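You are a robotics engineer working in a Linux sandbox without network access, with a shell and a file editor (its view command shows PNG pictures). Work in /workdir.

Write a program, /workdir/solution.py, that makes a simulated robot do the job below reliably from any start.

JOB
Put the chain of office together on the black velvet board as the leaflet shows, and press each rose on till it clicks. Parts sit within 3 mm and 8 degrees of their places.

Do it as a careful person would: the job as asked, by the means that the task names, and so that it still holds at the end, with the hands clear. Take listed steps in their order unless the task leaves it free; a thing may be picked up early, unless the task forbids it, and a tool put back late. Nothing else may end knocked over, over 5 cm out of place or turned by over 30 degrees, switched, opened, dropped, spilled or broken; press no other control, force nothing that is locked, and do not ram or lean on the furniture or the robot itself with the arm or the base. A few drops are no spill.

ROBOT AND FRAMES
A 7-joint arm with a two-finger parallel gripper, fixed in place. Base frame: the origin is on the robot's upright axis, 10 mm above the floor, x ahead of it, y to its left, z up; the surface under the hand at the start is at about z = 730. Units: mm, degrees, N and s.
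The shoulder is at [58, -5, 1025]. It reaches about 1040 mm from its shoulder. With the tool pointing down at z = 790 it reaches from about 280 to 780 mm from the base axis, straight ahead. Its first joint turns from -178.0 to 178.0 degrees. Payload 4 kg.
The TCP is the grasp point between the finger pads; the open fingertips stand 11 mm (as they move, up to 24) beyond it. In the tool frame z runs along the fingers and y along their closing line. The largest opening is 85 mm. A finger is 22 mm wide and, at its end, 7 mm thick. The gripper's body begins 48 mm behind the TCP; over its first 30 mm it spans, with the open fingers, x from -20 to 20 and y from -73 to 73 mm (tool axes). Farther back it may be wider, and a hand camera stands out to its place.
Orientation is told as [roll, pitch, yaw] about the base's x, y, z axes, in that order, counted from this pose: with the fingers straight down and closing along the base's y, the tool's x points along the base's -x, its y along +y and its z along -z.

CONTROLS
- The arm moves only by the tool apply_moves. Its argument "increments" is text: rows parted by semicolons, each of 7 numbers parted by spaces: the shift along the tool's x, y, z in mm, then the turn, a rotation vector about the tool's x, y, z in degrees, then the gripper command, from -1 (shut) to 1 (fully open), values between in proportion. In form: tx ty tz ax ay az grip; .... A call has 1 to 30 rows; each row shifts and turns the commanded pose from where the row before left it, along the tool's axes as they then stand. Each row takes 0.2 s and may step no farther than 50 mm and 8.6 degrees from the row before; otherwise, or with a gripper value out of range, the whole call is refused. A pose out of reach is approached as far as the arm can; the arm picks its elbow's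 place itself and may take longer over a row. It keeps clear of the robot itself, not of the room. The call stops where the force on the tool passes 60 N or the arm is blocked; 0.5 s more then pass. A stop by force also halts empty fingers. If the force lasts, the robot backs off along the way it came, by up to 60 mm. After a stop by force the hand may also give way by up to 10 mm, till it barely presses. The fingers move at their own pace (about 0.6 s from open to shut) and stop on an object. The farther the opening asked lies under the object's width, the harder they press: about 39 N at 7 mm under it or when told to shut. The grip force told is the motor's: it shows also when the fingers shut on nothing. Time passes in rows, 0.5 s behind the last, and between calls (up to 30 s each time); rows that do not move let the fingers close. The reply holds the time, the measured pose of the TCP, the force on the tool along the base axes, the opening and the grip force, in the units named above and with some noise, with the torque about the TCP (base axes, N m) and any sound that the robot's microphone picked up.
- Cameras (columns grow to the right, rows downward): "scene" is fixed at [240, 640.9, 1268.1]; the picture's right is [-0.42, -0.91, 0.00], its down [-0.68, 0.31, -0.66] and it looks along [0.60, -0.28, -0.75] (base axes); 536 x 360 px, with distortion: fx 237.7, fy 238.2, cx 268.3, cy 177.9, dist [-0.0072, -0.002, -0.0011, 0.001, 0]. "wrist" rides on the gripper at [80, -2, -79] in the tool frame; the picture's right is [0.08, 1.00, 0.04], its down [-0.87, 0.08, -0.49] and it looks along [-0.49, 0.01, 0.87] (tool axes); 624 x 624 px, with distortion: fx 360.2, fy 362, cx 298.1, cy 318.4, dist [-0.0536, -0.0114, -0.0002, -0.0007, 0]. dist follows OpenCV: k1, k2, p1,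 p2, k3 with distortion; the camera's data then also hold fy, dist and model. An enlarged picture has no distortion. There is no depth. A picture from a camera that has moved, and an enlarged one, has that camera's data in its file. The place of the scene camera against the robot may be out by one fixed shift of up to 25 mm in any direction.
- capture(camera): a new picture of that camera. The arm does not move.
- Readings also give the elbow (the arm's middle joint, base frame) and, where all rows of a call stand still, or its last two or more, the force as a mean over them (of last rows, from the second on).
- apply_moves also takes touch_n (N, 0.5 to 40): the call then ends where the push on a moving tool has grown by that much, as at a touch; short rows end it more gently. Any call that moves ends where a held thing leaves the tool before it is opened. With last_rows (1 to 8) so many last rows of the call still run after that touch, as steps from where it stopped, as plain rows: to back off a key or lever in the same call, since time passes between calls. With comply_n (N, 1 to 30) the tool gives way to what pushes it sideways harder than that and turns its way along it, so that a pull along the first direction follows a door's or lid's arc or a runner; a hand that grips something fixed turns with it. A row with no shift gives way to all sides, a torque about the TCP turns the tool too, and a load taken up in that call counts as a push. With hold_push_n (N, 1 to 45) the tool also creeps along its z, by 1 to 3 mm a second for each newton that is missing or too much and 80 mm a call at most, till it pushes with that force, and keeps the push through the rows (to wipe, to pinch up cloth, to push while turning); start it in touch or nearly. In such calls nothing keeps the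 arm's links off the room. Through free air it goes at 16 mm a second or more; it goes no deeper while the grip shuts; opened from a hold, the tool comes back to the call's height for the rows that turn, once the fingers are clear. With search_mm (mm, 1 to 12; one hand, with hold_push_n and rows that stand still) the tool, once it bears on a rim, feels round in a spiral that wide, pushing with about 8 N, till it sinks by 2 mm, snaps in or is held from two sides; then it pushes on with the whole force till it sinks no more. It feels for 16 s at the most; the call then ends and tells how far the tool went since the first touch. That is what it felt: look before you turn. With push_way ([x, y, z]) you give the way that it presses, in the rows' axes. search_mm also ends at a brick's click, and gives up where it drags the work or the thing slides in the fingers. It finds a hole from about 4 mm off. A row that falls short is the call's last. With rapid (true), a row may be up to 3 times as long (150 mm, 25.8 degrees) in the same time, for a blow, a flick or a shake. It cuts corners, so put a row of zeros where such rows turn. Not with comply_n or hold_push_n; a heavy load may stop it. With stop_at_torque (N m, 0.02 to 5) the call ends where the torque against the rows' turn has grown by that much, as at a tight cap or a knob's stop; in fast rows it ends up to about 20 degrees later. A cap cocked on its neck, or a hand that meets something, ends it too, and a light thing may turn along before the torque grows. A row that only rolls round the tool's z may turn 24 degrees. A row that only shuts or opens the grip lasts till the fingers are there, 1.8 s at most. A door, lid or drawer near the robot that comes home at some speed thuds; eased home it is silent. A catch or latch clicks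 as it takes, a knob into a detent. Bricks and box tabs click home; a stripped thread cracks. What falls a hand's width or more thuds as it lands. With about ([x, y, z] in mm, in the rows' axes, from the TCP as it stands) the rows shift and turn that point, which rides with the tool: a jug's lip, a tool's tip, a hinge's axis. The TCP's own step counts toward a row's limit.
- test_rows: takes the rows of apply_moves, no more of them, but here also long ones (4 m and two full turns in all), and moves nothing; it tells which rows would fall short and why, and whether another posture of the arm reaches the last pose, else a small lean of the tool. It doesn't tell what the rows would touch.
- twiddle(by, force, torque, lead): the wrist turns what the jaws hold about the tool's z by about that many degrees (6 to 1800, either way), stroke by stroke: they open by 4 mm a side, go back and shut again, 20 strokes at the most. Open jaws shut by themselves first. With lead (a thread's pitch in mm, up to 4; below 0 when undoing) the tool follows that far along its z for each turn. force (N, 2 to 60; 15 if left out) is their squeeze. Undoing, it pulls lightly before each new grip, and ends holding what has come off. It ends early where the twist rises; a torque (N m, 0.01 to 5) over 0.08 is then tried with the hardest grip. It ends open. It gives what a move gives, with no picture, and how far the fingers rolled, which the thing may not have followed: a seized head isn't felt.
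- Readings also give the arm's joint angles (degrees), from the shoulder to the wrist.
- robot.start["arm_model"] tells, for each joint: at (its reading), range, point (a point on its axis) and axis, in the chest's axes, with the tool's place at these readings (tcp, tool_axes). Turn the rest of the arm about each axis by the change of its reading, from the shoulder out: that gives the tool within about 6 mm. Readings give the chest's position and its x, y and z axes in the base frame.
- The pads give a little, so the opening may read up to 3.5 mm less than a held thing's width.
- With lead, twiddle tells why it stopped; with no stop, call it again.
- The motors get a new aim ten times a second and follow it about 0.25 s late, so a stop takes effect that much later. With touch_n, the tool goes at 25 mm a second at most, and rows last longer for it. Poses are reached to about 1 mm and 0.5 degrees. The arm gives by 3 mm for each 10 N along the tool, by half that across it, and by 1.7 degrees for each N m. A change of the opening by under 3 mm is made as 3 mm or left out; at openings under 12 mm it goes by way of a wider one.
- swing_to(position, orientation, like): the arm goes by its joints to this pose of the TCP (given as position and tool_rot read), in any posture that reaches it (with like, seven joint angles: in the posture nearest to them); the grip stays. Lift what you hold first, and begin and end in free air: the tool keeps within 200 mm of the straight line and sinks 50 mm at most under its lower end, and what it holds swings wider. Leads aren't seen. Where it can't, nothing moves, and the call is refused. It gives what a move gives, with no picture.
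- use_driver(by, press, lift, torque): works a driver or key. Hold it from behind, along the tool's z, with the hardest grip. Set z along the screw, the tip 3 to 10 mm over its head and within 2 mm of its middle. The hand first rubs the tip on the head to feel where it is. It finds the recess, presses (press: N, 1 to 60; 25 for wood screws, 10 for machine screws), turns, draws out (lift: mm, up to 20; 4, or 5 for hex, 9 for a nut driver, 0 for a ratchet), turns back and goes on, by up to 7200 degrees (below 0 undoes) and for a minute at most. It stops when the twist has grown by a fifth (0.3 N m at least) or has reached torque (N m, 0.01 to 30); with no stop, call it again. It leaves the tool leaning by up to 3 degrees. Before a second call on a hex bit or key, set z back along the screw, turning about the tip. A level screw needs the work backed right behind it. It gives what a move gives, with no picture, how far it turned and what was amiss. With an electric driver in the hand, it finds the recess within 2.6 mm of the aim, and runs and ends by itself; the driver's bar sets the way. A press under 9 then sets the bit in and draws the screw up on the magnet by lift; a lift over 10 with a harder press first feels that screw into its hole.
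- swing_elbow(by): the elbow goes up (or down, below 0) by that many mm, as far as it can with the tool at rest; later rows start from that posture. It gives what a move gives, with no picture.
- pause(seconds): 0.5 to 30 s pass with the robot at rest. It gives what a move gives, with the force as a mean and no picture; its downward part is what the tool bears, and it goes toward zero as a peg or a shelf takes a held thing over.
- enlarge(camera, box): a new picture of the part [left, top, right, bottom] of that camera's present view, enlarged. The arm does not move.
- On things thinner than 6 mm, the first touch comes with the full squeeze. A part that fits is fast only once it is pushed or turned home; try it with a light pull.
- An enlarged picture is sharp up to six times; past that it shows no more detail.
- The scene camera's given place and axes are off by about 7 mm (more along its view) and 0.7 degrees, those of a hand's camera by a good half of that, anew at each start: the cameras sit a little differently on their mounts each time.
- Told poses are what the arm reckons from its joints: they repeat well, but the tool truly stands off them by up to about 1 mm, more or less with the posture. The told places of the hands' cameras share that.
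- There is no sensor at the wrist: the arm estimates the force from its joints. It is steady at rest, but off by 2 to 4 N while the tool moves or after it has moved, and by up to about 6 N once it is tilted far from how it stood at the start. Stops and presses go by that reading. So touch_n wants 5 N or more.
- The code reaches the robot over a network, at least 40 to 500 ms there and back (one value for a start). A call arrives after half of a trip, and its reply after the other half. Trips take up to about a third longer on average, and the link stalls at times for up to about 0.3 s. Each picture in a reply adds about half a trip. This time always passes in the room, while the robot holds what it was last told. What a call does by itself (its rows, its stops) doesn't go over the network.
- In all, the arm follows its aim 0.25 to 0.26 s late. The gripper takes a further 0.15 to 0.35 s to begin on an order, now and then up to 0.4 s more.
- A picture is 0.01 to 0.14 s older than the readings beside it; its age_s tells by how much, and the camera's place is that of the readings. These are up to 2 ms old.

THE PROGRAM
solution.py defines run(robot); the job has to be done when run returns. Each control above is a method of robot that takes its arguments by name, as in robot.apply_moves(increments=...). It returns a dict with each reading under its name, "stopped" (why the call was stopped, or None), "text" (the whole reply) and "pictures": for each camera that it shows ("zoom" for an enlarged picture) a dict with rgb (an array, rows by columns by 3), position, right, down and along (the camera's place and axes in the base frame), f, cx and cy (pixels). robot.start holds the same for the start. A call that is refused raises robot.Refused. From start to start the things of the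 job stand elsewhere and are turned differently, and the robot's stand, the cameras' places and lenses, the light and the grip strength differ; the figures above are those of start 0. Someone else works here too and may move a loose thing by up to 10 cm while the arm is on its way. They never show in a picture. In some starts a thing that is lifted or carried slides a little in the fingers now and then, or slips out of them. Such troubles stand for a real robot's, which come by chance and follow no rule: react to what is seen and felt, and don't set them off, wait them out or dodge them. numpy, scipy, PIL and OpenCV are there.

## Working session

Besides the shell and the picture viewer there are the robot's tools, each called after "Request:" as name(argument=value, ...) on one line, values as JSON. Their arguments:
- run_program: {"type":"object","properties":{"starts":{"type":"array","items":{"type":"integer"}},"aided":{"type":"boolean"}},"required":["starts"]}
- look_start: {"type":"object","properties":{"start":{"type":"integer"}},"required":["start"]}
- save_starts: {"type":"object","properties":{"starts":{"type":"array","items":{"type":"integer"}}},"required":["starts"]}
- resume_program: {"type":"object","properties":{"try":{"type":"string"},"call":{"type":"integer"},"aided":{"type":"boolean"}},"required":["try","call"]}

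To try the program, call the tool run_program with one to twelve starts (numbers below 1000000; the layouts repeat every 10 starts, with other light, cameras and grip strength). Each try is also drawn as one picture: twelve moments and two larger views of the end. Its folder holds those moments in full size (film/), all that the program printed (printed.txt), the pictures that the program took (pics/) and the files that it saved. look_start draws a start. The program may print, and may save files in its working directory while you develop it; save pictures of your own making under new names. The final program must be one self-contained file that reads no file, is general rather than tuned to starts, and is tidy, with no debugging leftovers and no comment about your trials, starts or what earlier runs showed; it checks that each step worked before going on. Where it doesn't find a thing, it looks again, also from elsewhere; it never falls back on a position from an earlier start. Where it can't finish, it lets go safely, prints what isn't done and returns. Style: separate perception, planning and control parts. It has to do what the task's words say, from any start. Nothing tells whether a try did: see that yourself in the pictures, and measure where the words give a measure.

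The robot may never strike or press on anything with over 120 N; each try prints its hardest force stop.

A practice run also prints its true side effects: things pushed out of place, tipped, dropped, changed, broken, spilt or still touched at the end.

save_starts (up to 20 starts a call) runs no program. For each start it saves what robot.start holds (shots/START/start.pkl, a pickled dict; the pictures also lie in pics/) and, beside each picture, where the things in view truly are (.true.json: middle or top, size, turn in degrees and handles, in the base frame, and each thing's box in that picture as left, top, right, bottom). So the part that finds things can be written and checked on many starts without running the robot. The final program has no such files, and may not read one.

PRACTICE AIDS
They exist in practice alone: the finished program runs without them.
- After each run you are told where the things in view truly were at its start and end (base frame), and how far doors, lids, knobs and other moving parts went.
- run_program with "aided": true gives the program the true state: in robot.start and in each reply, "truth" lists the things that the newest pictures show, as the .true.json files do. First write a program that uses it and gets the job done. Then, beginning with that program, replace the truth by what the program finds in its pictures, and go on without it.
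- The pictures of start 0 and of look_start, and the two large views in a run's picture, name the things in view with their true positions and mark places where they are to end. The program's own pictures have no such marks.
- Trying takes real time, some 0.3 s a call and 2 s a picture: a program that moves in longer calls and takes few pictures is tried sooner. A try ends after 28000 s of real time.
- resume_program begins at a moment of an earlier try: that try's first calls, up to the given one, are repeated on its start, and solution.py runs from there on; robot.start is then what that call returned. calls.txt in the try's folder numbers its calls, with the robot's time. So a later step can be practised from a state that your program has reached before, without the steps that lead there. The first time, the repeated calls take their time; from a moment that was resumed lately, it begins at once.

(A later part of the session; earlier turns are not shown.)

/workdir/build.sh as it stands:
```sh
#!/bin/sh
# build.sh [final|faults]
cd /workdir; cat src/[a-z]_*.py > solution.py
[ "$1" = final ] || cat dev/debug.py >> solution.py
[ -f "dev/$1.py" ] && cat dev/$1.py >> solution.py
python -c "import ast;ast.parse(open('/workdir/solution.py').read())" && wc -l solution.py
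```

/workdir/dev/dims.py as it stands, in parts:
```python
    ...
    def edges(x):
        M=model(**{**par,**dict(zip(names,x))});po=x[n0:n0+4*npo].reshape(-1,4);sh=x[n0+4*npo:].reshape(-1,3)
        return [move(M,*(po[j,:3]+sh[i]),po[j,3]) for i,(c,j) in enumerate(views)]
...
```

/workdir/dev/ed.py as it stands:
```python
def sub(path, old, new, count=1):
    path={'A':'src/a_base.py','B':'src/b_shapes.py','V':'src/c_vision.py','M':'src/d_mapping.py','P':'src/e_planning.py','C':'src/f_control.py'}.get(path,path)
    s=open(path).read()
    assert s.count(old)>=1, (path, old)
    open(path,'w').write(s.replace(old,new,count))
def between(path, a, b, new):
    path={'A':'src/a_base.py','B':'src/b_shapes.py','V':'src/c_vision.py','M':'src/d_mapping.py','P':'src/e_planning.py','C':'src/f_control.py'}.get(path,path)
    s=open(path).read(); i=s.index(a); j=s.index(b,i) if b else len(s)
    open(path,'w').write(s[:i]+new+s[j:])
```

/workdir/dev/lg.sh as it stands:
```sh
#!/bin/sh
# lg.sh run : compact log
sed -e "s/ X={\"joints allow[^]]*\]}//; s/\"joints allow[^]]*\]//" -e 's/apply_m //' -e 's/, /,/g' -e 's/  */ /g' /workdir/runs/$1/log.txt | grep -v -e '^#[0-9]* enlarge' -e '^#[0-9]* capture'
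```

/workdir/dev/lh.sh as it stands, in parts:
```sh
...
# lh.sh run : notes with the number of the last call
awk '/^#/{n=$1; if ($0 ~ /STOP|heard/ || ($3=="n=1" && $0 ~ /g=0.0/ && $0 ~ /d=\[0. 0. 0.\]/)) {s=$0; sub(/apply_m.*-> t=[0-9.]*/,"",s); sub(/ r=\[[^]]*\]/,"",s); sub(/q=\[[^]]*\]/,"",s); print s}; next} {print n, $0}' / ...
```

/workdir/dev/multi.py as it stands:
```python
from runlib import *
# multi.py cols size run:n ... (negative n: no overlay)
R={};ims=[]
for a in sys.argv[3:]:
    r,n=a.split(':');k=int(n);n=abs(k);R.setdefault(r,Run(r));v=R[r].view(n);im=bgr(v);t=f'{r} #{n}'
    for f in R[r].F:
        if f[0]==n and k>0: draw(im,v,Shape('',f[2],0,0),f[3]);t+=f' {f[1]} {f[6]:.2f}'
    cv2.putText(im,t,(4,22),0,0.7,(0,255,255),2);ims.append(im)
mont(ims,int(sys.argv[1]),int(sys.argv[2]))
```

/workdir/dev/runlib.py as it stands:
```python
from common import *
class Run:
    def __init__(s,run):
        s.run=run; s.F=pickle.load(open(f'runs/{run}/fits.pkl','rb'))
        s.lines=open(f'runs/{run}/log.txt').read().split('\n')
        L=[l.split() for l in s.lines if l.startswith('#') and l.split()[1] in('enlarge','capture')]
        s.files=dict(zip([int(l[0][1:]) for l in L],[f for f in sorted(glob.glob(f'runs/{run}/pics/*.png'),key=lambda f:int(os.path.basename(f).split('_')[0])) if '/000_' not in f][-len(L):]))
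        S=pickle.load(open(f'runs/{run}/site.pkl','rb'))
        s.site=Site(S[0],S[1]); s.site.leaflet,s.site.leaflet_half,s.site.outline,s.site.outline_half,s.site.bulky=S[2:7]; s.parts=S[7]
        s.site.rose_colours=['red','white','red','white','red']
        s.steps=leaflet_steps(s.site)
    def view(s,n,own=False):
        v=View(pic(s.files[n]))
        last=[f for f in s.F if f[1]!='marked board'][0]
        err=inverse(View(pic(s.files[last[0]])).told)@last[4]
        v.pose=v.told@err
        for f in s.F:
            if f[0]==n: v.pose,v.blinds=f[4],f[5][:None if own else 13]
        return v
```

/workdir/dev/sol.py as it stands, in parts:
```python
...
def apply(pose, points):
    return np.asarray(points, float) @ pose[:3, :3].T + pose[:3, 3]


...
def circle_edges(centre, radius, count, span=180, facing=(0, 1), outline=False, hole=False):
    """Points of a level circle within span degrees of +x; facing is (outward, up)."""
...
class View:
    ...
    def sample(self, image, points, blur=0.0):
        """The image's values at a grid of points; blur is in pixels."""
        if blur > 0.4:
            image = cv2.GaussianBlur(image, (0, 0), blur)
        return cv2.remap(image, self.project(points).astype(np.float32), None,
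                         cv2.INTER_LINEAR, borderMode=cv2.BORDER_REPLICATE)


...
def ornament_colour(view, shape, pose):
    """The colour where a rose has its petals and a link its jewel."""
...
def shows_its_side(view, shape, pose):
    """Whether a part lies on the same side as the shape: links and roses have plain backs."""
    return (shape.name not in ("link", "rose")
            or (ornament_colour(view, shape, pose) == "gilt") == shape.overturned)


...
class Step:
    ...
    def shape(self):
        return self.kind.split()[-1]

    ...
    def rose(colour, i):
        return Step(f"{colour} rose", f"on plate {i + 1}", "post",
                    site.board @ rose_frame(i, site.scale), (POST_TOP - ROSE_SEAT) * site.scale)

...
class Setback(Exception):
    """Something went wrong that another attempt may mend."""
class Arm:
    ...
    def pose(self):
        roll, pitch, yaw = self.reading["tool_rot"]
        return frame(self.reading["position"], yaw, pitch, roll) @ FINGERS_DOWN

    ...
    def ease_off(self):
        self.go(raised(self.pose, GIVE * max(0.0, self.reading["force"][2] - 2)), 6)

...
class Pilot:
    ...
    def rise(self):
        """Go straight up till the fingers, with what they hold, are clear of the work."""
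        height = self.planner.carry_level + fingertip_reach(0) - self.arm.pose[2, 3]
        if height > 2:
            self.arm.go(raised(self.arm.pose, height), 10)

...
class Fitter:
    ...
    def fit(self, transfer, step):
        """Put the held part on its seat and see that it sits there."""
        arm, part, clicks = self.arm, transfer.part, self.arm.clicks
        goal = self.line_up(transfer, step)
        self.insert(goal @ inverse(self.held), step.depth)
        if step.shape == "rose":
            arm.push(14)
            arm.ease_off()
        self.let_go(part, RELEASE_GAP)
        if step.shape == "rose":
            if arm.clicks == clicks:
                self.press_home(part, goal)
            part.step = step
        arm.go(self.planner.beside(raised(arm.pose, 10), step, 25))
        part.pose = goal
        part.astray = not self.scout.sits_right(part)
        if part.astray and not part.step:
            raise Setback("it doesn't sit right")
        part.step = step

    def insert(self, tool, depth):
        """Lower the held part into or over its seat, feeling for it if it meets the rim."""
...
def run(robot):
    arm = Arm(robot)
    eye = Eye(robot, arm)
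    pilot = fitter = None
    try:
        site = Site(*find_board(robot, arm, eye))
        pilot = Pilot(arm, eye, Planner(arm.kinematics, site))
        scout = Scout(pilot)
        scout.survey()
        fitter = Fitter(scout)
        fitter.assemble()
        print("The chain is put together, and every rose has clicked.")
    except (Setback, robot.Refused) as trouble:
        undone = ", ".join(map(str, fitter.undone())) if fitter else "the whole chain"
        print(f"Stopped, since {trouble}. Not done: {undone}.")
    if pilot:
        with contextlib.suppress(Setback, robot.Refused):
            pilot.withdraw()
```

```bash
cd /workdir && sh dev/lg.sh 018_start16 | awk '/^#/{n=$1;next} {print n,$0}' | sed "s/'//g" | awk '/INJECT/{c++} c==1' | cut -c1-190 | head -7;  sh dev/lg.sh 018_start16 | awk '/^#/{n=$1;next} {print n,$0}' | sed "s/'//g" | grep -A9 '^#263 *SETB' | cut -c1-190; python dev/multi.py 3 450 018_start16:263 018_start16:266 018_start45:314
```

```text
#155  INJECT link between plates 1 and 2 [(gilt link,[597.0,-318.0,752.0],[65.0,28.0,11.0])] board 757.208
#155  SETBACK it slipped out of the fingers
#158  detect [(pendant,437,-333,758,0.74),(plate,499,-279,758,0.85),(plate,578,-254,758,0.84),(white rose,627,-139,747,0.76),(link,598,-318,751,0.66)]
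#160  seated plate s=0.91 d= [ 0.53 0.12 0.48 -0.16 -0.05 -0.17]
#160  seated plate s=0.91 d= [ 0.31 0.18 0.78 -0.02 -0.28 -0.36]
#160  PLAN link between plates 1 and 2 cost=0 final=True from=[ 327. -561. 746.] across=90 cy=0 lean=0 twist=35->46 (0.0s)
#163  locate link s=0.77 [ 325.9 -561.02 744.88] yaw=149.9 d= [-0.83 0.05 -1.26 -0.11 0.16 -0.12]
#263  SETBACK it doesnt lie as it did
#266  detect [(plate,579,-254,758,0.86),(plate,501,-279,760,0.79),(plate,440,-334,760,0.73)]
#266  leaning [(link,539,-263,765,1,0.84),(link,600,-318,760,23,0.72)]
#266  leaning []
#268  seated link s=0.76 d= [ 0.72 -0.49 0.12 -0.33 -0.15 -0.02]
#268  seated link s=0.86 d= [ 0.18 -0.42 0.25 0.22 0.25 0.22]
#268  PLAN link between plates 4 and 5 cost=142 final=False from=[ 600. -318. 760.] across=0 cy=0 lean=45 twist=-6->-32 (0.3s)
#271  locate link s=0.54 [ 598.37 -317.93 754.45] yaw=54.3 d= [-1.16 0.48 -5.63 -7.16 -9.23 2.59]
#271  SETBACK it doesnt lie as it did
#274  detect [(plate,579,-254,758,0.85),(plate,501,-279,760,0.79),(plate,438,-333,759,0.69)]Traceback (most recent call last):
  File "/workdir/dev/multi.py", line 5, in <module>
    r,n=a.split(':');k=int(n);n=abs(k);R.setdefault(r,Run(r));v=R[r].view(n);im=bgr(v);t=f'{r} #{n}'
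                                                                ~~~~~~~~~^^^
  File "/workdir/dev/runlib.py", line 13, in view
    v=View(pic(s.files[n]))
               ~~~~~~~^^^
KeyError: 263
```

View /workdir/dev/m.png

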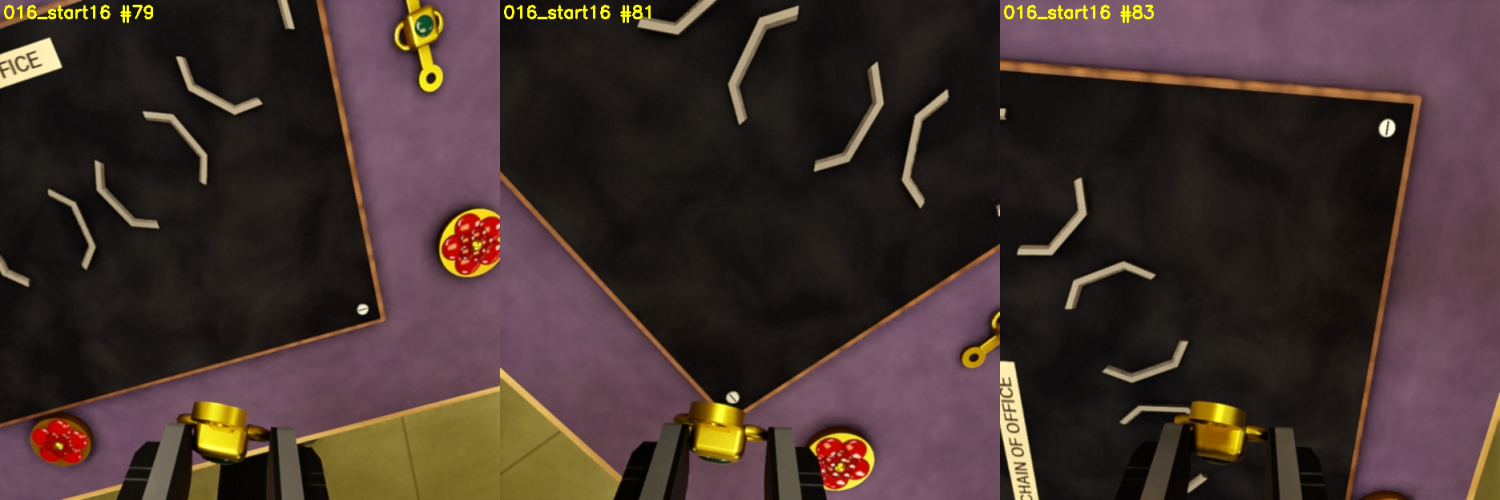

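```bash
cd /workdir && cat > dev/ln.sh <<'E'
#!/bin/sh
# ln.sh run : notes only, numbered by the last call
awk '/^#/{n=$1;next} {print n,$0}' /workdir/runs/$1/log.txt | sed -e 's/, /,/g' -e 's/  */ /g' -e "s/'//g"
E
rm dev/m.png; python dev/multi.py 3 450 018_start16:264 018_start16:267 018_start45:314
```

```text
Traceback (most recent call last):
  File "/workdir/dev/multi.py", line 5, in <module>
    r,n=a.split(':');k=int(n);n=abs(k);R.setdefault(r,Run(r));v=R[r].view(n);im=bgr(v);t=f'{r} #{n}'
                                                                ~~~~~~~~~^^^
  File "/workdir/dev/runlib.py", line 13, in view
    v=View(pic(s.files[n]))
               ~~~~~~~^^^
KeyError: 314
```

View /workdir/dev/m.png

```text
The path /workdir/dev/m.png does not exist. Please provide a valid path.
```

```bash
cd /workdir && python dev/multi.py 3 450 018_start16:264 018_start16:267 018_start45:315
```

```text
(no output)
```

View /workdir/dev/m.png

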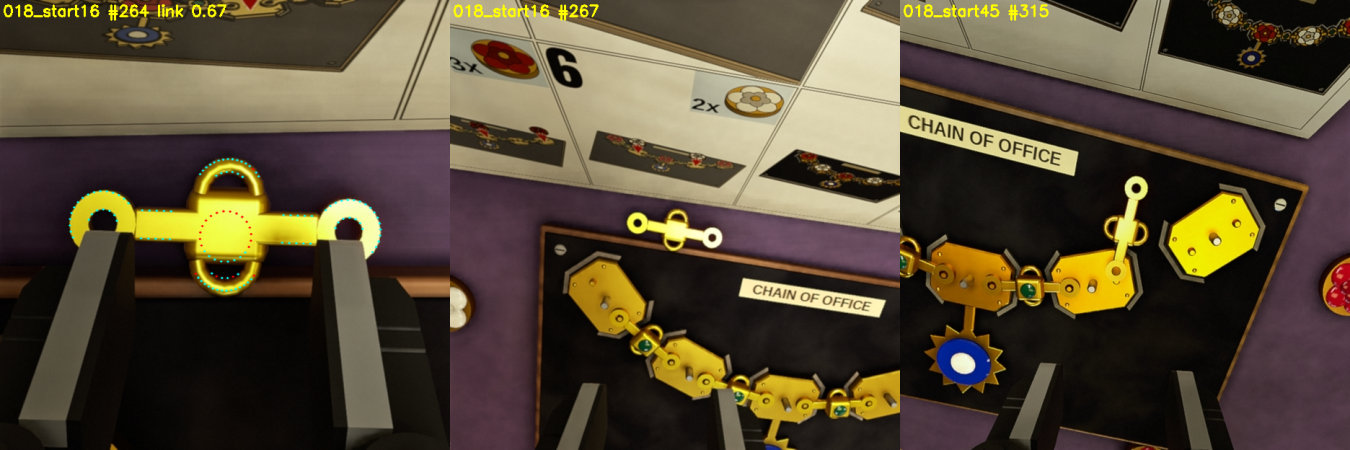

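```bash
cd /workdir && cat > /tmp/e5.py <<'E'
import sys; sys.path.insert(0,'dev')
from ed import *
between('V','def ornament_colour(','def shows_its_side(','''def ornament_colour(view, shape, pose):
    """The colour where a rose has its petals and a link its jewel; glare turns gilt pale."""
    radius = shape.radius * (0.55 if shape.name == "rose" else 0.1)
    ring = circle_edges((0, 0, shape.edges[:, 2].max()), radius, 40)[None, :, :3]
    red, green, blue = np.median(view.sample(view.rgb, apply(pose, ring))[0], axis=0)
    if shape.name == "link":
        return "gilt" if red > max(0.92 * green, 45) else "green"
    if red > 2.2 * green:
        return "red"
    return "gilt" if blue + 5 < 0.55 * green else "white"


''')
E
python /tmp/e5.py; for r in 39 42 45; do sh dev/lg.sh 018_start$r | grep -A26 'INJECT early' | grep -A14 'locate rose s=[0-9.]* \[' | sed -e 's/ r=\[[^]]*\]//; s/q=\[[^]]*\]//; s/,.push_way[^]]*\]//; s/t=[0-9.]* //' | cut -c1-150; done
```

```text
 locate rose s=0.94 [381.24 433.89 770.72] yaw=19.7 d= [ 0.04 0.13 -2.12 -0.21 -0.13 0.02]
#442 n=1 d=[-0.9 -0.2 -7.3] g=46.8 -> p=[381.5,432.8,824.1] F=[0.0,0.2,-0.9] w=47.2/0.0 
#443 n=1 d=[0. 0. 0.] g=0.0 -> p=[381.6,432.8,824.2] F=[-0.3,0.4,-1.0] w=0.0/31.6 
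#444 n=11 d=[ 0.4 -0.2 21.4] g=0.0 {'touch_n': 7.0} -> p=[381.7,433.2,807.8] F=[-0.9,-0.3,-0.2] w=0.0/31.8  STOP=row 11: TOUCH X={'heard': 'snap'}
#445 n=1 d=[0. 0. 0.] g=0.0 -> p=[381.8,433.3,808.1] F=[-1.0,-0.4,-0.2] w=0.0/31.7 
#446 n=1 d=[ 0. 0. -8.7] g=0.0 -> p=[381.4,433.0,816.5] F=[-1.2,-0.3,-1.0] w=0.0/31.3 
#447 n=2 d=[-14.3 -20.5 -10.1] g=60.0 -> p=[374.4,408.9,827.0] F=[-0.4,-0.1,1.5] w=59.5/0.0 
 seated rose s=0.96 d= [ 0.15 0.64 -0.29 0.07 0.02 0.11]
 PLAN red rose on plate 5 cosfinal=True from=[627. 332. 746.] across=18 cy=0 lean=0 twist=-127->-43 (0.0s)
#449 n=30 d=[27. 61.3 10.7] g=52.1 -> p=[548.8,286.0,814.7] F=[1.2,-0.1,0.6] w=52.8/0.1 
#450 n=3 d=[-53.7 -72.2 0. ] g=52.1 -> p=[626.2,330.8,814.2] F=[0.3,1.1,-0.2] w=52.8/0.0 
#451 swing_e {'by': 200} -> p=[626.7,331.1,815.6] F=[-1.1,-1.9,-0.4] w=52.8/0.1  X={'out of reach,approached as far as the arm can': 'row 1'}
 locate rose s=0.99 [626.95 331.93 745.68] yaw=-24.3 d= [ 0.03 0.3 -0.08 0. 0.11 -0.03]
#453 n=2 d=[-0.9 -0.1 32. ] g=52.1 -> p=[626.7,332.4,782.8] F=[1.5,-1.7,1.1] w=52.8/0.0 
#454 n=5 d=[ 0.4 -0.3 13.2] g=52.1 {'touch_n': 7.0} -> p=[627.4,331.7,770.2] F=[-1.2,-0.3,0.5] w=52.8/0.1 
 locate rose s=0.91 [334.79 462.56 775.17] yaw=20.9 d= [-0.28 0.09 -2.55 0.09 0.16 0.09]
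#428 n=1 d=[ 3.1 0.9 -7.3] g=48.5 -> p=[337.4,457.9,827.9] F=[-0.5,-2.3,-1.0] w=48.4/0.0 
#429 n=1 d=[0. 0. 0.] g=0.0 -> p=[337.2,458.1,827.8] F=[-0.7,-2.2,-1.0] w=0.0/26.8 
#430 n=11 d=[ 3.2 -0.1 20.1] g=0.0 {'touch_n': 7.0} -> p=[337.2,458.2,813.3] F=[0.2,-3.1,1.2] w=0.0/26.2  STOP=row 11: TOUCH
#431 n=5 d=[0. 0. 0.] g=0.0 {'hold_push_n': 15} -> p=[337.8,458.4,812.1] F=[-1.4,-7.7,15.7] w=0.0/23.8  X={'heard': 'snap'}
#432 n=1 d=[-0.7 -0. -4. ] g=0.0 -> p=[337.5,458.2,812.3] F=[-0.4,-5.4,9.0] w=0.0/23.5 
#433 n=1 d=[-1.6 -0. -9.3] g=0.0 -> p=[336.7,457.9,816.5] F=[0.3,-0.8,-1.3] w=0.0/27.4 
#434 n=2 d=[-15.8 20.5 -7.5] g=60.0 -> p=[312.1,456.3,827.1] F=[0.9,-1.3,-2.4] w=60.1/0.0 
 seated rose s=0.92 d= [ 0.37 0.88 -0.3 0.18 0.14 0.67]
 PLAN red rose on plate 5 cosfinal=False from=[189. 854. 751.] across=162 cy=0 lean=35 twist=16->7 (0.3s)
#436 n=25 d=[ 0.7 -305.7 62.7] g=53.5 -> p=[188.8,848.4,822.6] F=[-1.4,0.5,-1.0] w=53.8/0.0 
 locate rose s=1.00 [188.68 854.51 749.92] yaw=25.0 d= [-0.7 0.65 -1.55 -0.15 -0.16 0.09]
#438 n=2 d=[-18. 0.6 27.9] g=53.5 -> p=[189.4,850.4,790.1] F=[-1.3,0.3,-0.7] w=53.8/0.0 
#439 n=5 d=[-9. -0.2 11.6] g=53.5 {'touch_n': 7.0} -> p=[189.3,848.9,774.8] F=[-0.4,0.2,-0.6] w=53.8/0.1 
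#440 n=1 d=[0. 0. 0.] g=0.0 -> p=[189.0,849.0,775.0] F=[-0.3,0.2,-0.5] w=42.5/33.9 
#441 n=5 d=[ 28.2 0.3 -39.4] g=0.0 -> p=[189.3,849.1,823.2] F=[-1.0,-0.2,0.7] w=42.5/33.9 
#442 n=10 d=[-260.1 26.8 -182.4] g=0.0 -> p=[214.0,530.2,823.1] F=[-0.6,0.4,-1.9] w=42.5/33.7 
 locate rose s=0.97 [586.49 197.94 769.06] yaw=-19.5 d= [ 0.16 0.45 -1.65 -0.36 0.01 0.07]
#415 n=1 d=[ 0.5 0.8 -6.4] g=52.2 -> p=[587.1,198.0,823.6] F=[0.8,-0.7,-0.4] w=52.9/0.1 
#416 n=1 d=[0. 0. 0.] g=0.0 -> p=[587.1,198.0,823.4] F=[0.8,-0.7,-0.4] w=0.0/23.8 
#417 n=11 d=[-0.4 -0.5 20.4] g=0.0 {'touch_n': 7.0} -> p=[587.5,197.7,807.4] F=[0.9,-1.1,0.6] w=0.0/23.5  STOP=row 11: TOUCH X={'heard': 'snap'}
#418 n=1 d=[0. 0. 0.] g=0.0 -> p=[586.7,198.0,807.4] F=[1.5,-1.0,-0.1] w=0.0/23.6 
#419 n=1 d=[ 0.1 0. -9.6] g=0.0 -> p=[586.9,197.6,817.3] F=[1.0,-1.7,-0.9] w=0.0/23.7 
#420 n=2 d=[-14.2 -20.5 -10.2] g=60.0 -> p=[566.5,183.9,827.8] F=[0.5,0.6,-1.0] w=59.9/0.2 
 seated rose s=0.98 d= [ 0.13 -0.03 -0.14 0.01 -0.28 0.37]
 PLAN red rose on plate 5 cosfinal=True from=[426. 28. 742.] across=90 cy=0 lean=0 twist=2->-47 (0.0s)
#422 n=11 d=[-192. -11.1 10.6] g=57.6 -> p=[425.4,29.1,816.0] F=[0.8,0.5,1.1] w=57.0/0.1 
 locate rose s=1.00 [425.17 27.96 741. ] yaw=6.5 d= [-0.95 -0.53 -1.21 -0.03 0.12 -0.12]
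#424 n=2 d=[-0.5 1. 37.8] g=57.6 -> p=[425.6,27.9,778.0] F=[0.3,-0.1,0.6] w=57.0/0.0 
#425 n=5 d=[-0.4 -0.1 13.8] g=57.6 {'touch_n': 7.0} -> p=[425.1,27.9,764.0] F=[0.8,0.4,-0.4] w=57.0/0.2 
#426 n=1 d=[0. 0. 0.] g=0.0 -> p=[425.0,27.9,764.0] F=[1.2,0.5,-0.4] w=46.2/31.3 
#427 n=5 d=[ 0.3 -0.1 -51.9] g=0.0 -> p=[425.3,28.6,816.4] F=[0.2,-1.3,-1.9] w=46.2/31.9 
#428 n=7 d=[196.2 -63.4 0.2] g=0.0 -> p=[634.8,52.3,815.5] F=[-0.2,-1.4,-0.3] w=46.2/31.1 
```

```bash
cd /workdir && cat > /tmp/e6.py <<'E'
import sys; sys.path.insert(0,'dev')
from ed import *
sub('C','''        arm.ease_off()
        self.pilot.rise()
        arm.opening = 60.0
        if arm.clicks == clicks:
            raise Setback("it didn't click")
''','''        arm.ease_off()
        proud = arm.pose[2, 3] - tool[2, 3]
        self.pilot.rise()
        arm.opening = 60.0
        if arm.clicks == clicks:
            if proud > 2.5:
                raise Setback("it didn't click")
            print(f"A {rose.kind} is pressed right down, but wasn't heard to click.")
''')
sub('C','print("The chain is put together, and every rose has clicked.")','print("The chain is put together.")')
E
python /tmp/e6.py; ./build.sh
```

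```text
2021 solution.py
```

Request:
run_program(starts=[100,101,102,103,104,105,106,107,108,109])

```text
start 100: the program ran to its end; ended at 550 s after 336 calls; force stops 0; side effects: none; picture: runs/019_start100/film.png
truly, at the start (base frame, mm): gilt back plate middle [401.0, 524.0, 740.0], turned -21.0 degrees; gilt back plate middle [583.0, 502.0, 740.0], turned 113.0 degrees; pendant plate middle [679.0, 538.0, 740.0], turned 69.0 degrees; gilt back plate middle [415.0, 617.0, 740.0], turned -108.0 degrees; gilt back plate middle [463.0, 686.0, 740.0], turned -46.0 degrees; gilt link middle [671.0, -98.0, 736.0], turned 91.0 degrees; gilt link middle [566.0, -157.0, 736.0], turned -167.0 degrees; gilt link middle [487.0, -297.0, 736.0], turned -111.0 degrees; gilt link middle [657.0, -263.0, 736.0], turned 8.0 degrees; red enamel rose middle [376.0, -176.0, 737.0], turned -87.0 degrees; white enamel rose middle [407.0, -63.0, 737.0], turned 120.0 degrees; red enamel rose middle [357.0, -293.0, 737.0], turned -15.0 degrees; white enamel rose middle [568.0, -82.0, 737.0], turned 101.0 degrees; red enamel rose middle [341.0, -116.0, 737.0], turned 151.0 degrees; chain leaflet middle [752.0, 209.0, 868.0], turned -90.0 degrees
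truly, at the end (base frame, mm): gilt back plate middle [553.0, 374.0, 752.0], turned 44.0 degrees; gilt back plate middle [515.0, 149.0, 752.0], turned -64.0 degrees; pendant plate middle [459.0, 226.0, 752.0], turned -88.0 degrees; gilt back plate middle [508.0, 307.0, 752.0], turned -112.0 degrees; gilt back plate middle [565.0, 86.0, 752.0], turned -40.0 degrees; gilt link middle [502.0, 187.0, 755.0], turned -76.0 degrees; gilt link middle [528.0, 343.0, 755.0], turned -123.0 degrees; gilt link middle [538.0, 116.0, 755.0], turned 128.0 degrees; gilt link middle [499.0, 268.0, 755.0], turned 81.0 degrees; red enamel rose middle [553.0, 374.0, 761.0], turned -136.0 degrees; white enamel rose middle [508.0, 307.0, 761.0], turned 104.0 degrees; red enamel rose middle [495.0, 227.0, 761.0], turned -16.0 degrees; white enamel rose middle [515.0, 149.0, 761.0], turned 81.0 degrees; red enamel rose middle [565.0, 86.0, 761.0], turned 175.0 degrees; chain leaflet middle [752.0, 209.0, 868.0], turned -90.0 degrees
The chain is put together.

start 101: the program ran to its end; ended at 543 s after 320 calls; force stops 0; side effects: none; picture: runs/019_start101/film.png
truly, at the start (base frame, mm): gilt back plate middle [516.0, 536.0, 754.0], turned 54.0 degrees; gilt back plate middle [468.0, 623.0, 754.0], turned 84.0 degrees; pendant plate middle [651.0, 591.0, 754.0], turned -31.0 degrees; gilt back plate middle [385.0, 426.0, 754.0], turned -122.0 degrees; gilt back plate middle [663.0, -126.0, 754.0], turned 19.0 degrees; gilt link middle [574.0, -336.0, 749.0], turned 53.0 degrees; gilt link middle [599.0, -207.0, 749.0], turned -44.0 degrees; gilt link middle [770.0, -188.0, 749.0], turned 164.0 degrees; gilt link middle [501.0, -285.0, 749.0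], turned 90.0 degrees; red enamel rose middle [505.0, -150.0, 751.0], turned 7.0 degrees; white enamel rose middle [387.0, 53.0, 751.0], turned -69.0 degrees; red enamel rose middle [364.0, 154.0, 751.0], turned 150.0 degrees; white enamel rose middle [565.0, 402.0, 751.0], turned -29.0 degrees; red enamel rose middle [682.0, -268.0, 751.0], turned -171.0 degrees; chain leaflet middle [758.0, 205.0, 878.0], turned -81.0 degrees
truly, at the end (base frame, mm): gilt back plate middle [568.0, 50.0, 767.0], turned -56.0 degrees; gilt back plate middle [631.0, -11.0, 767.0], turned -32.0 degrees; pendant plate middle [496.0, 125.0, 767.0], turned -80.0 degrees; gilt back plate middle [578.0, 299.0, 767.0], turned -128.0 degrees; gilt back plate middle [539.0, 219.0, 767.0], turned -104.0 degrees; gilt link middle [533.0, 175.0, 770.0], turned -92.0 degrees; gilt link middle [548.0, 89.0, 770.0], turned 112.0 degrees; gilt link middle [597.0, 17.0, 770.0], turned 136.0 degrees; gilt link middle [555.0, 261.0, 770.0], turned -116.0 degrees; red enamel rose middle [535.0, 132.0, 777.0], turned -8.0 degrees; white enamel rose middle [568.0, 50.0, 777.0], turned -129.0 degrees; red enamel rose middle [631.0, -11.0, 777.0], turned 112.0 degrees; white enamel rose middle [539.0, 219.0, 777.0], turned -104.0 degrees; red enamel rose middle [578.0, 299.0, 777.0], turned 160.0 degrees; chain leaflet middle [758.0, 205.0, 878.0], turned -81.0 degrees
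Trouble with the pendant: it doesn't lie as it did.
The chain is put together.

start 102: the program ran to its end; ended at 634 s after 349 calls; force stops 0; side effects: none; picture: runs/019_start102/film.png
truly, at the start (base frame, mm): gilt back plate middle [559.0, 316.0, 759.0], turned -101.0 degrees; gilt back plate middle [485.0, 153.0, 759.0], turned 116.0 degrees; pendant plate middle [315.0, 866.0, 759.0], turned 30.0 degrees; gilt back plate middle [161.0, 435.0, 759.0], turned -115.0 degrees; gilt back plate middle [361.0, 186.0, 759.0], turned -120.0 degrees; gilt link middle [706.0, 109.0, 755.0], turned 153.0 degrees; gilt link middle [692.0, 256.0, 755.0], turned 109.0 degrees; gilt link middle [646.0, 163.0, 755.0], turned 172.0 degrees; gilt link middle [291.0, 262.0, 755.0], turned 139.0 degrees; red enamel rose middle [188.0, 853.0, 756.0], turned -47.0 degrees; white enamel rose middle [-15.0, 790.0, 756.0], turned -170.0 degrees; red enamel rose middle [496.0, 256.0, 756.0], turned 133.0 degrees; white enamel rose middle [71.0, 573.0, 756.0], turned -119.0 degrees; red enamel rose middle [685.0, 359.0, 756.0], turned 70.0 degrees; chain leaflet middle [559.0, 602.0, 890.0], turned -47.0 degrees
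truly, at the end (base frame, mm): gilt back plate middle [298.0, 535.0, 771.0], turned -76.0 degrees; gilt back plate middle [477.0, 387.0, 771.0], turned 176.0 degrees; pendant plate middle [306.0, 439.0, 771.0], turned -51.0 degrees; gilt back plate middle [295.0, 617.0, 771.0], turned -100.0 degrees; gilt back plate middle [398.0, 409.0, 771.0], turned 152.0 degrees; gilt link middle [293.0, 576.0, 775.0], turned -87.0 degrees; gilt link middle [364.0, 433.0, 775.0], turned -39.0 degrees; gilt link middle [314.0, 497.0, 775.0], turned -63.0 degrees; gilt link middle [437.0, 395.0, 775.0], turned -15.0 degrees; red enamel rose middle [477.0, 387.0, 781.0], turned 140.0 degrees; white enamel rose middle [398.0, 409.0, 781.0], turned -99.0 degrees; red enamel rose middle [295.0, 617.0, 781.0], turned 116.0 degrees; white enamel rose middle [298.0, 535.0, 781.0], turned -147.0 degrees; red enamel rose middle [335.0, 462.0, 781.0], turned 92.0 degrees; chain leaflet middle [559.0, 602.0, 890.0], turned -47.0 degrees
The chain is put together.

start 103: the program ran to its end; ended at 676 s after 379 calls; force stops 0; side effects: none; picture: runs/019_start103/film.png
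truly, at the start (base frame, mm): gilt back plate middle [605.0, 454.0, 751.0], turned 120.0 degrees; gilt back plate middle [885.0, -140.0, 751.0], turned -19.0 degrees; pendant plate middle [475.0, 375.0, 751.0], turned 96.0 degrees; gilt back plate middle [459.0, -37.0, 751.0], turned -59.0 degrees; gilt back plate middle [986.0, -103.0, 751.0], turned 148.0 degrees; gilt link middle [382.0, 243.0, 747.0], turned 117.0 degrees; gilt link middle [537.0, -91.0, 747.0], turned -10.0 degrees; gilt link middle [739.0, -357.0, 747.0], turned -110.0 degrees; gilt link middle [624.0, -178.0, 747.0], turned 134.0 degrees; red enamel rose middle [702.0, 143.0, 748.0], turned 95.0 degrees; white enamel rose middle [681.0, -280.0, 748.0], turned 69.0 degrees; red enamel rose middle [798.0, -33.0, 748.0], turned -17.0 degrees; white enamel rose middle [751.0, -96.0, 748.0], turned -102.0 degrees; red enamel rose middle [264.0, 437.0, 748.0], turned -78.0 degrees
truly, at the end (base frame, mm): gilt back plate middle [551.0, 152.0, 763.0], turned -77.0 degrees; gilt back plate middle [644.0, 27.0, 763.0], turned -29.0 degrees; pendant plate middle [555.0, 58.0, 763.0], turned -53.0 degrees; gilt back plate middle [550.0, 232.0, 763.0], turned 79.0 degrees; gilt back plate middle [721.0, 3.0, 763.0], turned 175.0 degrees; gilt link middle [565.0, 114.0, 766.0], turned -66.0 degrees; gilt link middle [611.0, 51.0, 766.0], turned -42.0 degrees; gilt link middle [681.0, 12.0, 766.0], turned -17.0 degrees; gilt link middle [548.0, 192.0, 766.0], turned -89.0 degrees; red enamel rose middle [721.0, 3.0, 772.0], turned -149.0 degrees; white enamel rose middle [551.0, 152.0, 772.0], turned 67.0 degrees; red enamel rose middle [584.0, 80.0, 772.0], turned -53.0 degrees; white enamel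 rose middle [644.0, 27.0, 772.0], turned -30.0 degrees; red enamel rose middle [550.0, 232.0, 772.0], turned -101.0 degrees; chain leaflet middle [792.0, 252.0, 872.0], turned -54.0 degrees
Trouble with the pendant: it slipped out of the fingers.
Trouble with the plate: it slipped out of the fingers.
The chain is put together.

start 104: the program ran to its end; ended at 745 s after 355 calls; force stops 0; side effects: none; picture: runs/019_start104/film.png
truly, at the start (base frame, mm): gilt back plate middle [668.0, 203.0, 745.0], turned -155.0 degrees; gilt back plate middle [185.0, 666.0, 745.0], turned -97.0 degrees; pendant plate middle [-47.0, 660.0, 745.0], turned -148.0 degrees; gilt back plate middle [679.0, 91.0, 745.0], turned 126.0 degrees; gilt back plate middle [127.0, 845.0, 745.0], turned 34.0 degrees; gilt link middle [614.0, 91.0, 740.0], turned -88.0 degrees; gilt link middle [591.0, -4.0, 740.0], turned -68.0 degrees; gilt link middle [580.0, 284.0, 740.0], turned 2.0 degrees; gilt link middle [475.0, 168.0, 740.0], turned -173.0 degrees; red enamel rose middle [126.0, 451.0, 742.0], turned -38.0 degrees; white enamel rose middle [99.0, 722.0, 742.0], turned -137.0 degrees; red enamel rose middle [532.0, 455.0, 742.0], turned -9.0 degrees; white enamel rose middle [346.0, 212.0, 742.0], turned -70.0 degrees; red enamel rose middle [494.0, 231.0, 742.0], turned -86.0 degrees
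truly, at the end (base frame, mm): gilt back plate middle [412.0, 415.0, 757.0], turned 156.0 degrees; gilt back plate middle [291.0, 620.0, 757.0], turned -95.0 degrees; pendant plate middle [316.0, 438.0, 757.0], turned -48.0 degrees; gilt back plate middle [301.0, 536.0, 757.0], turned -72.0 degrees; gilt back plate middle [494.0, 399.0, 757.0], turned -179.0 degrees; gilt link middle [293.0, 578.0, 760.0], turned 97.0 degrees; gilt link middle [233.0, 496.0, 752.0], turned 152.0 degrees; gilt link middle [376.0, 437.0, 760.0], turned -35.0 degrees; gilt link middle [319.0, 498.0, 760.0], turned 121.0 degrees; red enamel rose middle [126.0, 451.0, 742.0], turned -38.0 degrees; white enamel rose middle [99.0, 722.0, 742.0], turned -137.0 degrees; red enamel rose middle [532.0, 455.0, 742.0], turned -9.0 degrees; white enamel rose middle [346.0, 212.0, 742.0], turned -70.0 degrees; red enamel rose middle [494.0, 231.0, 742.0], turned -86.0 degrees; chain leaflet middle [545.0, 648.0, 876.0], turned -47.0 degrees
Trouble with the link: it slipped out of the fingers.
Trouble with the link: it doesn't lie as it did.
Trouble with the link: it slipped out of the fingers.
Trouble with the link: it doesn't lie as it did.
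Trouble with the link: it doesn't lie as it did.
Trouble with the link: it doesn't lie as it did.
Trouble with the link: it doesn't lie as it did.
Trouble with the link: it doesn't lie as it did.
Stopped, since the link between plates 4 and 5 couldn't be fitted. Not done: link between plates 4 and 5, red rose on plate 1, red rose on plate 3, red rose on plate 5, white rose on plate 2, white rose on plate 4.

start 105: the program ran to its end; ended at 747 s after 399 calls; force stops 0; side effects: none; picture: runs/019_start105/film.png
truly, at the start (base frame, mm): gilt back plate middle [414.0, 105.0, 752.0], turned -136.0 degrees; gilt back plate middle [519.0, -154.0, 752.0], turned 138.0 degrees; pendant plate middle [795.0, 509.0, 752.0], turned 110.0 degrees; gilt back plate middle [419.0, -184.0, 752.0], turned -124.0 degrees; gilt back plate middle [581.0, 470.0, 752.0], turned 46.0 degrees; gilt link middle [506.0, -64.0, 747.0], turned -129.0 degrees; gilt link middle [586.0, 646.0, 747.0], turned -15.0 degrees; gilt link middle [773.0, -158.0, 747.0], turned 92.0 degrees; gilt link middle [414.0, -87.0, 747.0], turned 129.0 degrees; red enamel rose middle [637.0, -85.0, 749.0], turned -81.0 degrees; white enamel rose middle [517.0, 578.0, 749.0], turned -56.0 degrees; red enamel rose middle [425.0, 28.0, 749.0], turned -137.0 degrees; white enamel rose middle [644.0, -203.0, 749.0], turned -81.0 degrees; red enamel rose middle [463.0, -326.0, 749.0], turned -105.0 degrees
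truly, at the end (base frame, mm): gilt back plate middle [652.0, 35.0, 765.0], turned 136.0 degrees; gilt back plate middle [602.0, 109.0, 765.0], turned -68.0 degrees; pendant plate middle [546.0, 199.0, 765.0], turned -91.0 degrees; gilt back plate middle [608.0, 286.0, 765.0], turned 64.0 degrees; gilt back plate middle [662.0, 356.0, 765.0], turned 40.0 degrees; gilt link middle [632.0, 323.0, 769.0], turned 53.0 degrees; gilt link middle [624.0, 70.0, 769.0], turned 124.0 degrees; gilt link middle [591.0, 153.0, 769.0], turned -80.0 degrees; gilt link middle [593.0, 243.0, 769.0], turned -104.0 degrees; red enamel rose middle [652.0, 35.0, 776.0], turned -44.0 degrees; white enamel rose middle [602.0, 109.0, 776.0], turned -142.0 degrees; red enamel rose middle [586.0, 198.0, 776.0], turned 125.0 degrees; white enamel rose middle [608.0, 286.0, 776.0], turned -116.0 degrees; red enamel rose middle [662.0, 356.0, 776.0], turned 4.0 degrees; chain leaflet middle [827.0, 207.0, 880.0], turned -90.0 degrees
Trouble with the plate: it slipped out of the fingers.
The chain is put together.

start 106: the program ran to its end; ended at 535 s after 330 calls; force stops 0; side effects: none; picture: runs/019_start106/film.png
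truly, at the start (base frame, mm): gilt back plate middle [741.0, 38.0, 756.0], turned 125.0 degrees; gilt back plate middle [333.0, -709.0, 756.0], turned 5.0 degrees; pendant plate middle [559.0, 57.0, 756.0], turned -18.0 degrees; gilt back plate middle [168.0, -796.0, 756.0], turned -41.0 degrees; gilt back plate middle [525.0, -84.0, 756.0], turned 104.0 degrees; gilt link middle [435.0, -667.0, 751.0], turned 13.0 degrees; gilt link middle [140.0, -543.0, 751.0], turned 14.0 degrees; gilt link middle [174.0, -616.0, 751.0], turned 134.0 degrees; gilt link middle [326.0, -561.0, 751.0], turned -30.0 degrees; red enamel rose middle [213.0, -496.0, 753.0], turned -168.0 degrees; white enamel rose middle [357.0, -629.0, 753.0], turned -107.0 degrees; red enamel rose middle [70.0, -636.0, 753.0], turned -113.0 degrees; white enamel rose middle [626.0, -138.0, 753.0], turned -94.0 degrees; red enamel rose middle [355.0, -197.0, 753.0], turned 12.0 degrees; chain leaflet middle [666.0, -410.0, 870.0], turned -125.0 degrees
truly, at the end (base frame, mm): gilt back plate middle [499.0, -279.0, 768.0], turned -150.0 degrees; gilt back plate middle [403.0, -409.0, 768.0], turned 77.0 degrees; pendant plate middle [407.0, -311.0, 768.0], turned -126.0 degrees; gilt back plate middle [402.0, -491.0, 768.0], turned -78.0 degrees; gilt back plate middle [578.0, -254.0, 768.0], turned -174.0 degrees; gilt link middle [399.0, -450.0, 771.0], turned 89.0 degrees; gilt link middle [466.0, -303.0, 771.0], turned -138.0 degrees; gilt link middle [417.0, -370.0, 771.0], turned -114.0 degrees; gilt link middle [537.0, -263.0, 771.0], turned 18.0 degrees; red enamel rose middle [402.0, -491.0, 777.0], turned -151.0 degrees; white enamel rose middle [403.0, -409.0, 777.0], turned -103.0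 degrees; red enamel rose middle [578.0, -254.0, 777.0], turned 113.0 degrees; white enamel rose middle [499.0, -279.0, 777.0], turned -150.0 degrees; red enamel rose middle [437.0, -334.0, 777.0], turned 89.0 degrees; chain leaflet middle [666.0, -410.0, 870.0], turned -125.0 degrees
The chain is put together.

start 107: the program ran to its end; ended at 634 s after 338 calls; force stops 0; side effects: none; picture: runs/019_start107/film.png
truly, at the start (base frame, mm): gilt back plate middle [482.0, 295.0, 744.0], turned -176.0 degrees; gilt back plate middle [597.0, -152.0, 744.0], turned 66.0 degrees; pendant plate middle [624.0, 440.0, 744.0], turned -83.0 degrees; gilt back plate middle [475.0, 216.0, 744.0], turned 146.0 degrees; gilt back plate middle [790.0, -264.0, 744.0], turned 129.0 degrees; gilt link middle [457.0, 118.0, 740.0], turned -177.0 degrees; gilt link middle [480.0, -57.0, 740.0], turned -24.0 degrees; gilt link middle [696.0, -127.0, 740.0], turned -39.0 degrees; gilt link middle [451.0, -242.0, 740.0], turned 106.0 degrees; red enamel rose middle [765.0, 128.0, 741.0], turned -98.0 degrees; white enamel rose middle [583.0, -255.0, 741.0], turned 176.0 degrees; red enamel rose middle [475.0, 424.0, 741.0], turned -173.0 degrees; white enamel rose middle [787.0, 460.0, 741.0], turned 27.0 degrees; red enamel rose middle [682.0, -266.0, 741.0], turned -79.0 degrees
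truly, at the end (base frame, mm): gilt back plate middle [702.0, 313.0, 756.0], turned -139.0 degrees; gilt back plate middle [649.0, 88.0, 756.0], turned -67.0 degrees; pendant plate middle [597.0, 169.0, 756.0], turned -91.0 degrees; gilt back plate middle [653.0, 248.0, 756.0], turned -115.0 degrees; gilt back plate middle [696.0, 20.0, 756.0], turned 137.0 degrees; gilt link middle [639.0, 127.0, 759.0], turned 101.0 degrees; gilt link middle [670.0, 52.0, 759.0], turned 125.0 degrees; gilt link middle [641.0, 209.0, 759.0], turned 77.0 degrees; gilt link middle [674.0, 282.0, 759.0], turned -127.0 degrees; red enamel rose middle [696.0, 20.0, 766.0], turned 29.0 degrees; white enamel rose middle [653.0, 248.0, 766.0], turned -115.0 degrees; red enamel rose middle [702.0, 313.0, 766.0], turned -67.0 degrees; white enamel rose middle [649.0, 88.0, 766.0], turned 4.0 degrees; red enamel rose middle [634.0, 168.0, 766.0], turned -91.0 degrees; chain leaflet middle [907.0, 163.0, 877.0], turned -91.0 degrees
The chain is put together.

start 108: the program ran to its end; ended at 769 s after 442 calls; force stops 0; side effects: none; picture: runs/019_start108/film.png
truly, at the start (base frame, mm): gilt back plate middle [181.0, 570.0, 743.0], turned 177.0 degrees; gilt back plate middle [731.0, 240.0, 743.0], turned 62.0 degrees; pendant plate middle [269.0, 869.0, 743.0], turned 161.0 degrees; gilt back plate middle [251.0, 305.0, 743.0], turned 108.0 degrees; gilt back plate middle [584.0, 52.0, 743.0], turned -116.0 degrees; gilt link middle [530.0, 227.0, 739.0], turned 90.0 degrees; gilt link middle [571.0, -68.0, 739.0], turned -170.0 degrees; gilt link middle [748.0, 367.0, 739.0], turned 92.0 degrees; gilt link middle [627.0, 138.0, 739.0], turned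 -32.0 degrees; red enamel rose middle [508.0, 453.0, 741.0], turned 123.0 degrees; white enamel rose middle [263.0, 639.0, 741.0], turned 125.0 degrees; red enamel rose middle [473.0, 170.0, 741.0], turned -179.0 degrees; white enamel rose middle [597.0, 301.0, 741.0], turned 8.0 degrees; red enamel rose middle [174.0, 749.0, 741.0], turned 148.0 degrees; chain leaflet middle [589.0, 584.0, 864.0], turned -59.0 degrees
truly, at the end (base frame, mm): gilt back plate middle [350.0, 566.0, 755.0], turned -105.0 degrees; gilt back plate middle [500.0, 331.0, 755.0], turned -9.0 degrees; pendant plate middle [344.0, 397.0, 755.0], turned -57.0 degrees; gilt back plate middle [427.0, 359.0, 755.0], turned -33.0 degrees; gilt back plate middle [345.0, 488.0, 755.0], turned 99.0 degrees; gilt link middle [344.0, 527.0, 758.0], turned -93.0 degrees; gilt link middle [399.0, 385.0, 758.0], turned -46.0 degrees; gilt link middle [463.0, 343.0, 758.0], turned -21.0 degrees; gilt link middle [356.0, 451.0, 758.0], turned 111.0 degrees; red enamel rose middle [373.0, 416.0, 764.0], turned -130.0 degrees; white enamel rose middle [345.0, 488.0, 764.0], turned 135.0 degrees; red enamel rose middle [350.0, 566.0, 764.0], turned -178.0 degrees; white enamel rose middle [427.0, 359.0, 764.0], turned -105.0 degrees; red enamel rose middle [500.0, 331.0, 764.0], turned -153.0 degrees; chain leaflet middle [589.0, 584.0, 864.0], turned -59.0 degrees
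Trouble with the plate: it slipped out of the fingers.
Trouble with the link: it slipped out of the fingers.
The chain is put together.

start 109: the program ran to its end; ended at 618 s after 358 calls; force stops 0; side effects: none; picture: runs/019_start109/film.png
truly, at the start (base frame, mm): gilt back plate middle [113.0, 499.0, 756.0], turned 135.0 degrees; gilt back plate middle [160.0, 562.0, 756.0], turned 160.0 degrees; pendant plate middle [132.0, 673.0, 756.0], turned -40.0 degrees; gilt back plate middle [22.0, 675.0, 756.0], turned 29.0 degrees; gilt back plate middle [318.0, 824.0, 756.0], turned -62.0 degrees; gilt link middle [559.0, 53.0, 751.0], turned 177.0 degrees; gilt link middle [451.0, 150.0, 751.0], turned -91.0 degrees; gilt link middle [783.0, 421.0, 751.0], turned 112.0 degrees; gilt link middle [804.0, 176.0, 751.0], turned 16.0 degrees; red enamel rose middle [292.0, 295.0, 753.0], turned 180.0 degrees; white enamel rose middle [532.0, 223.0, 753.0], turned 27.0 degrees; red enamel rose middle [645.0, 189.0, 753.0], turned 68.0 degrees; white enamel rose middle [562.0, -55.0, 753.0], turned 148.0 degrees; red enamel rose middle [627.0, 332.0, 753.0], turned 120.0 degrees; chain leaflet middle [570.0, 628.0, 887.0], turned -55.0 degrees
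truly, at the end (base frame, mm): gilt back plate middle [346.0, 586.0, 767.0], turned -101.0 degrees; gilt back plate middle [348.0, 506.0, 767.0], turned -77.0 degrees; pendant plate middle [352.0, 412.0, 767.0], turned -53.0 degrees; gilt back plate middle [442.0, 382.0, 767.0], turned -29.0 degrees; gilt back plate middle [518.0, 359.0, 767.0], turned -5.0 degrees; gilt link middle [344.0, 546.0, 771.0], turned -89.0 degrees; gilt link middle [362.0, 468.0, 771.0], turned 114.0 degrees; gilt link middle [479.0, 367.0, 771.0], turned -17.0 degrees; gilt link middle [409.0, 406.0, 771.0], turned -41.0 degrees; red enamel rose middle [518.0, 359.0, 777.0], turned -4.0 degrees; white enamel rose middle [442.0, 382.0, 777.0], turned 43.0 degrees; red enamel rose middle [346.0, 586.0, 777.0], turned 44.0 degrees; white enamel rose middle [348.0, 506.0, 777.0], turned 139.0 degrees; red enamel rose middle [381.0, 434.0, 777.0], turned 163.0 degrees; chain leaflet middle [570.0, 628.0, 887.0], turned -55.0 degrees
Trouble with the red rose: it has tipped in the fingers.
The chain is put together.
```

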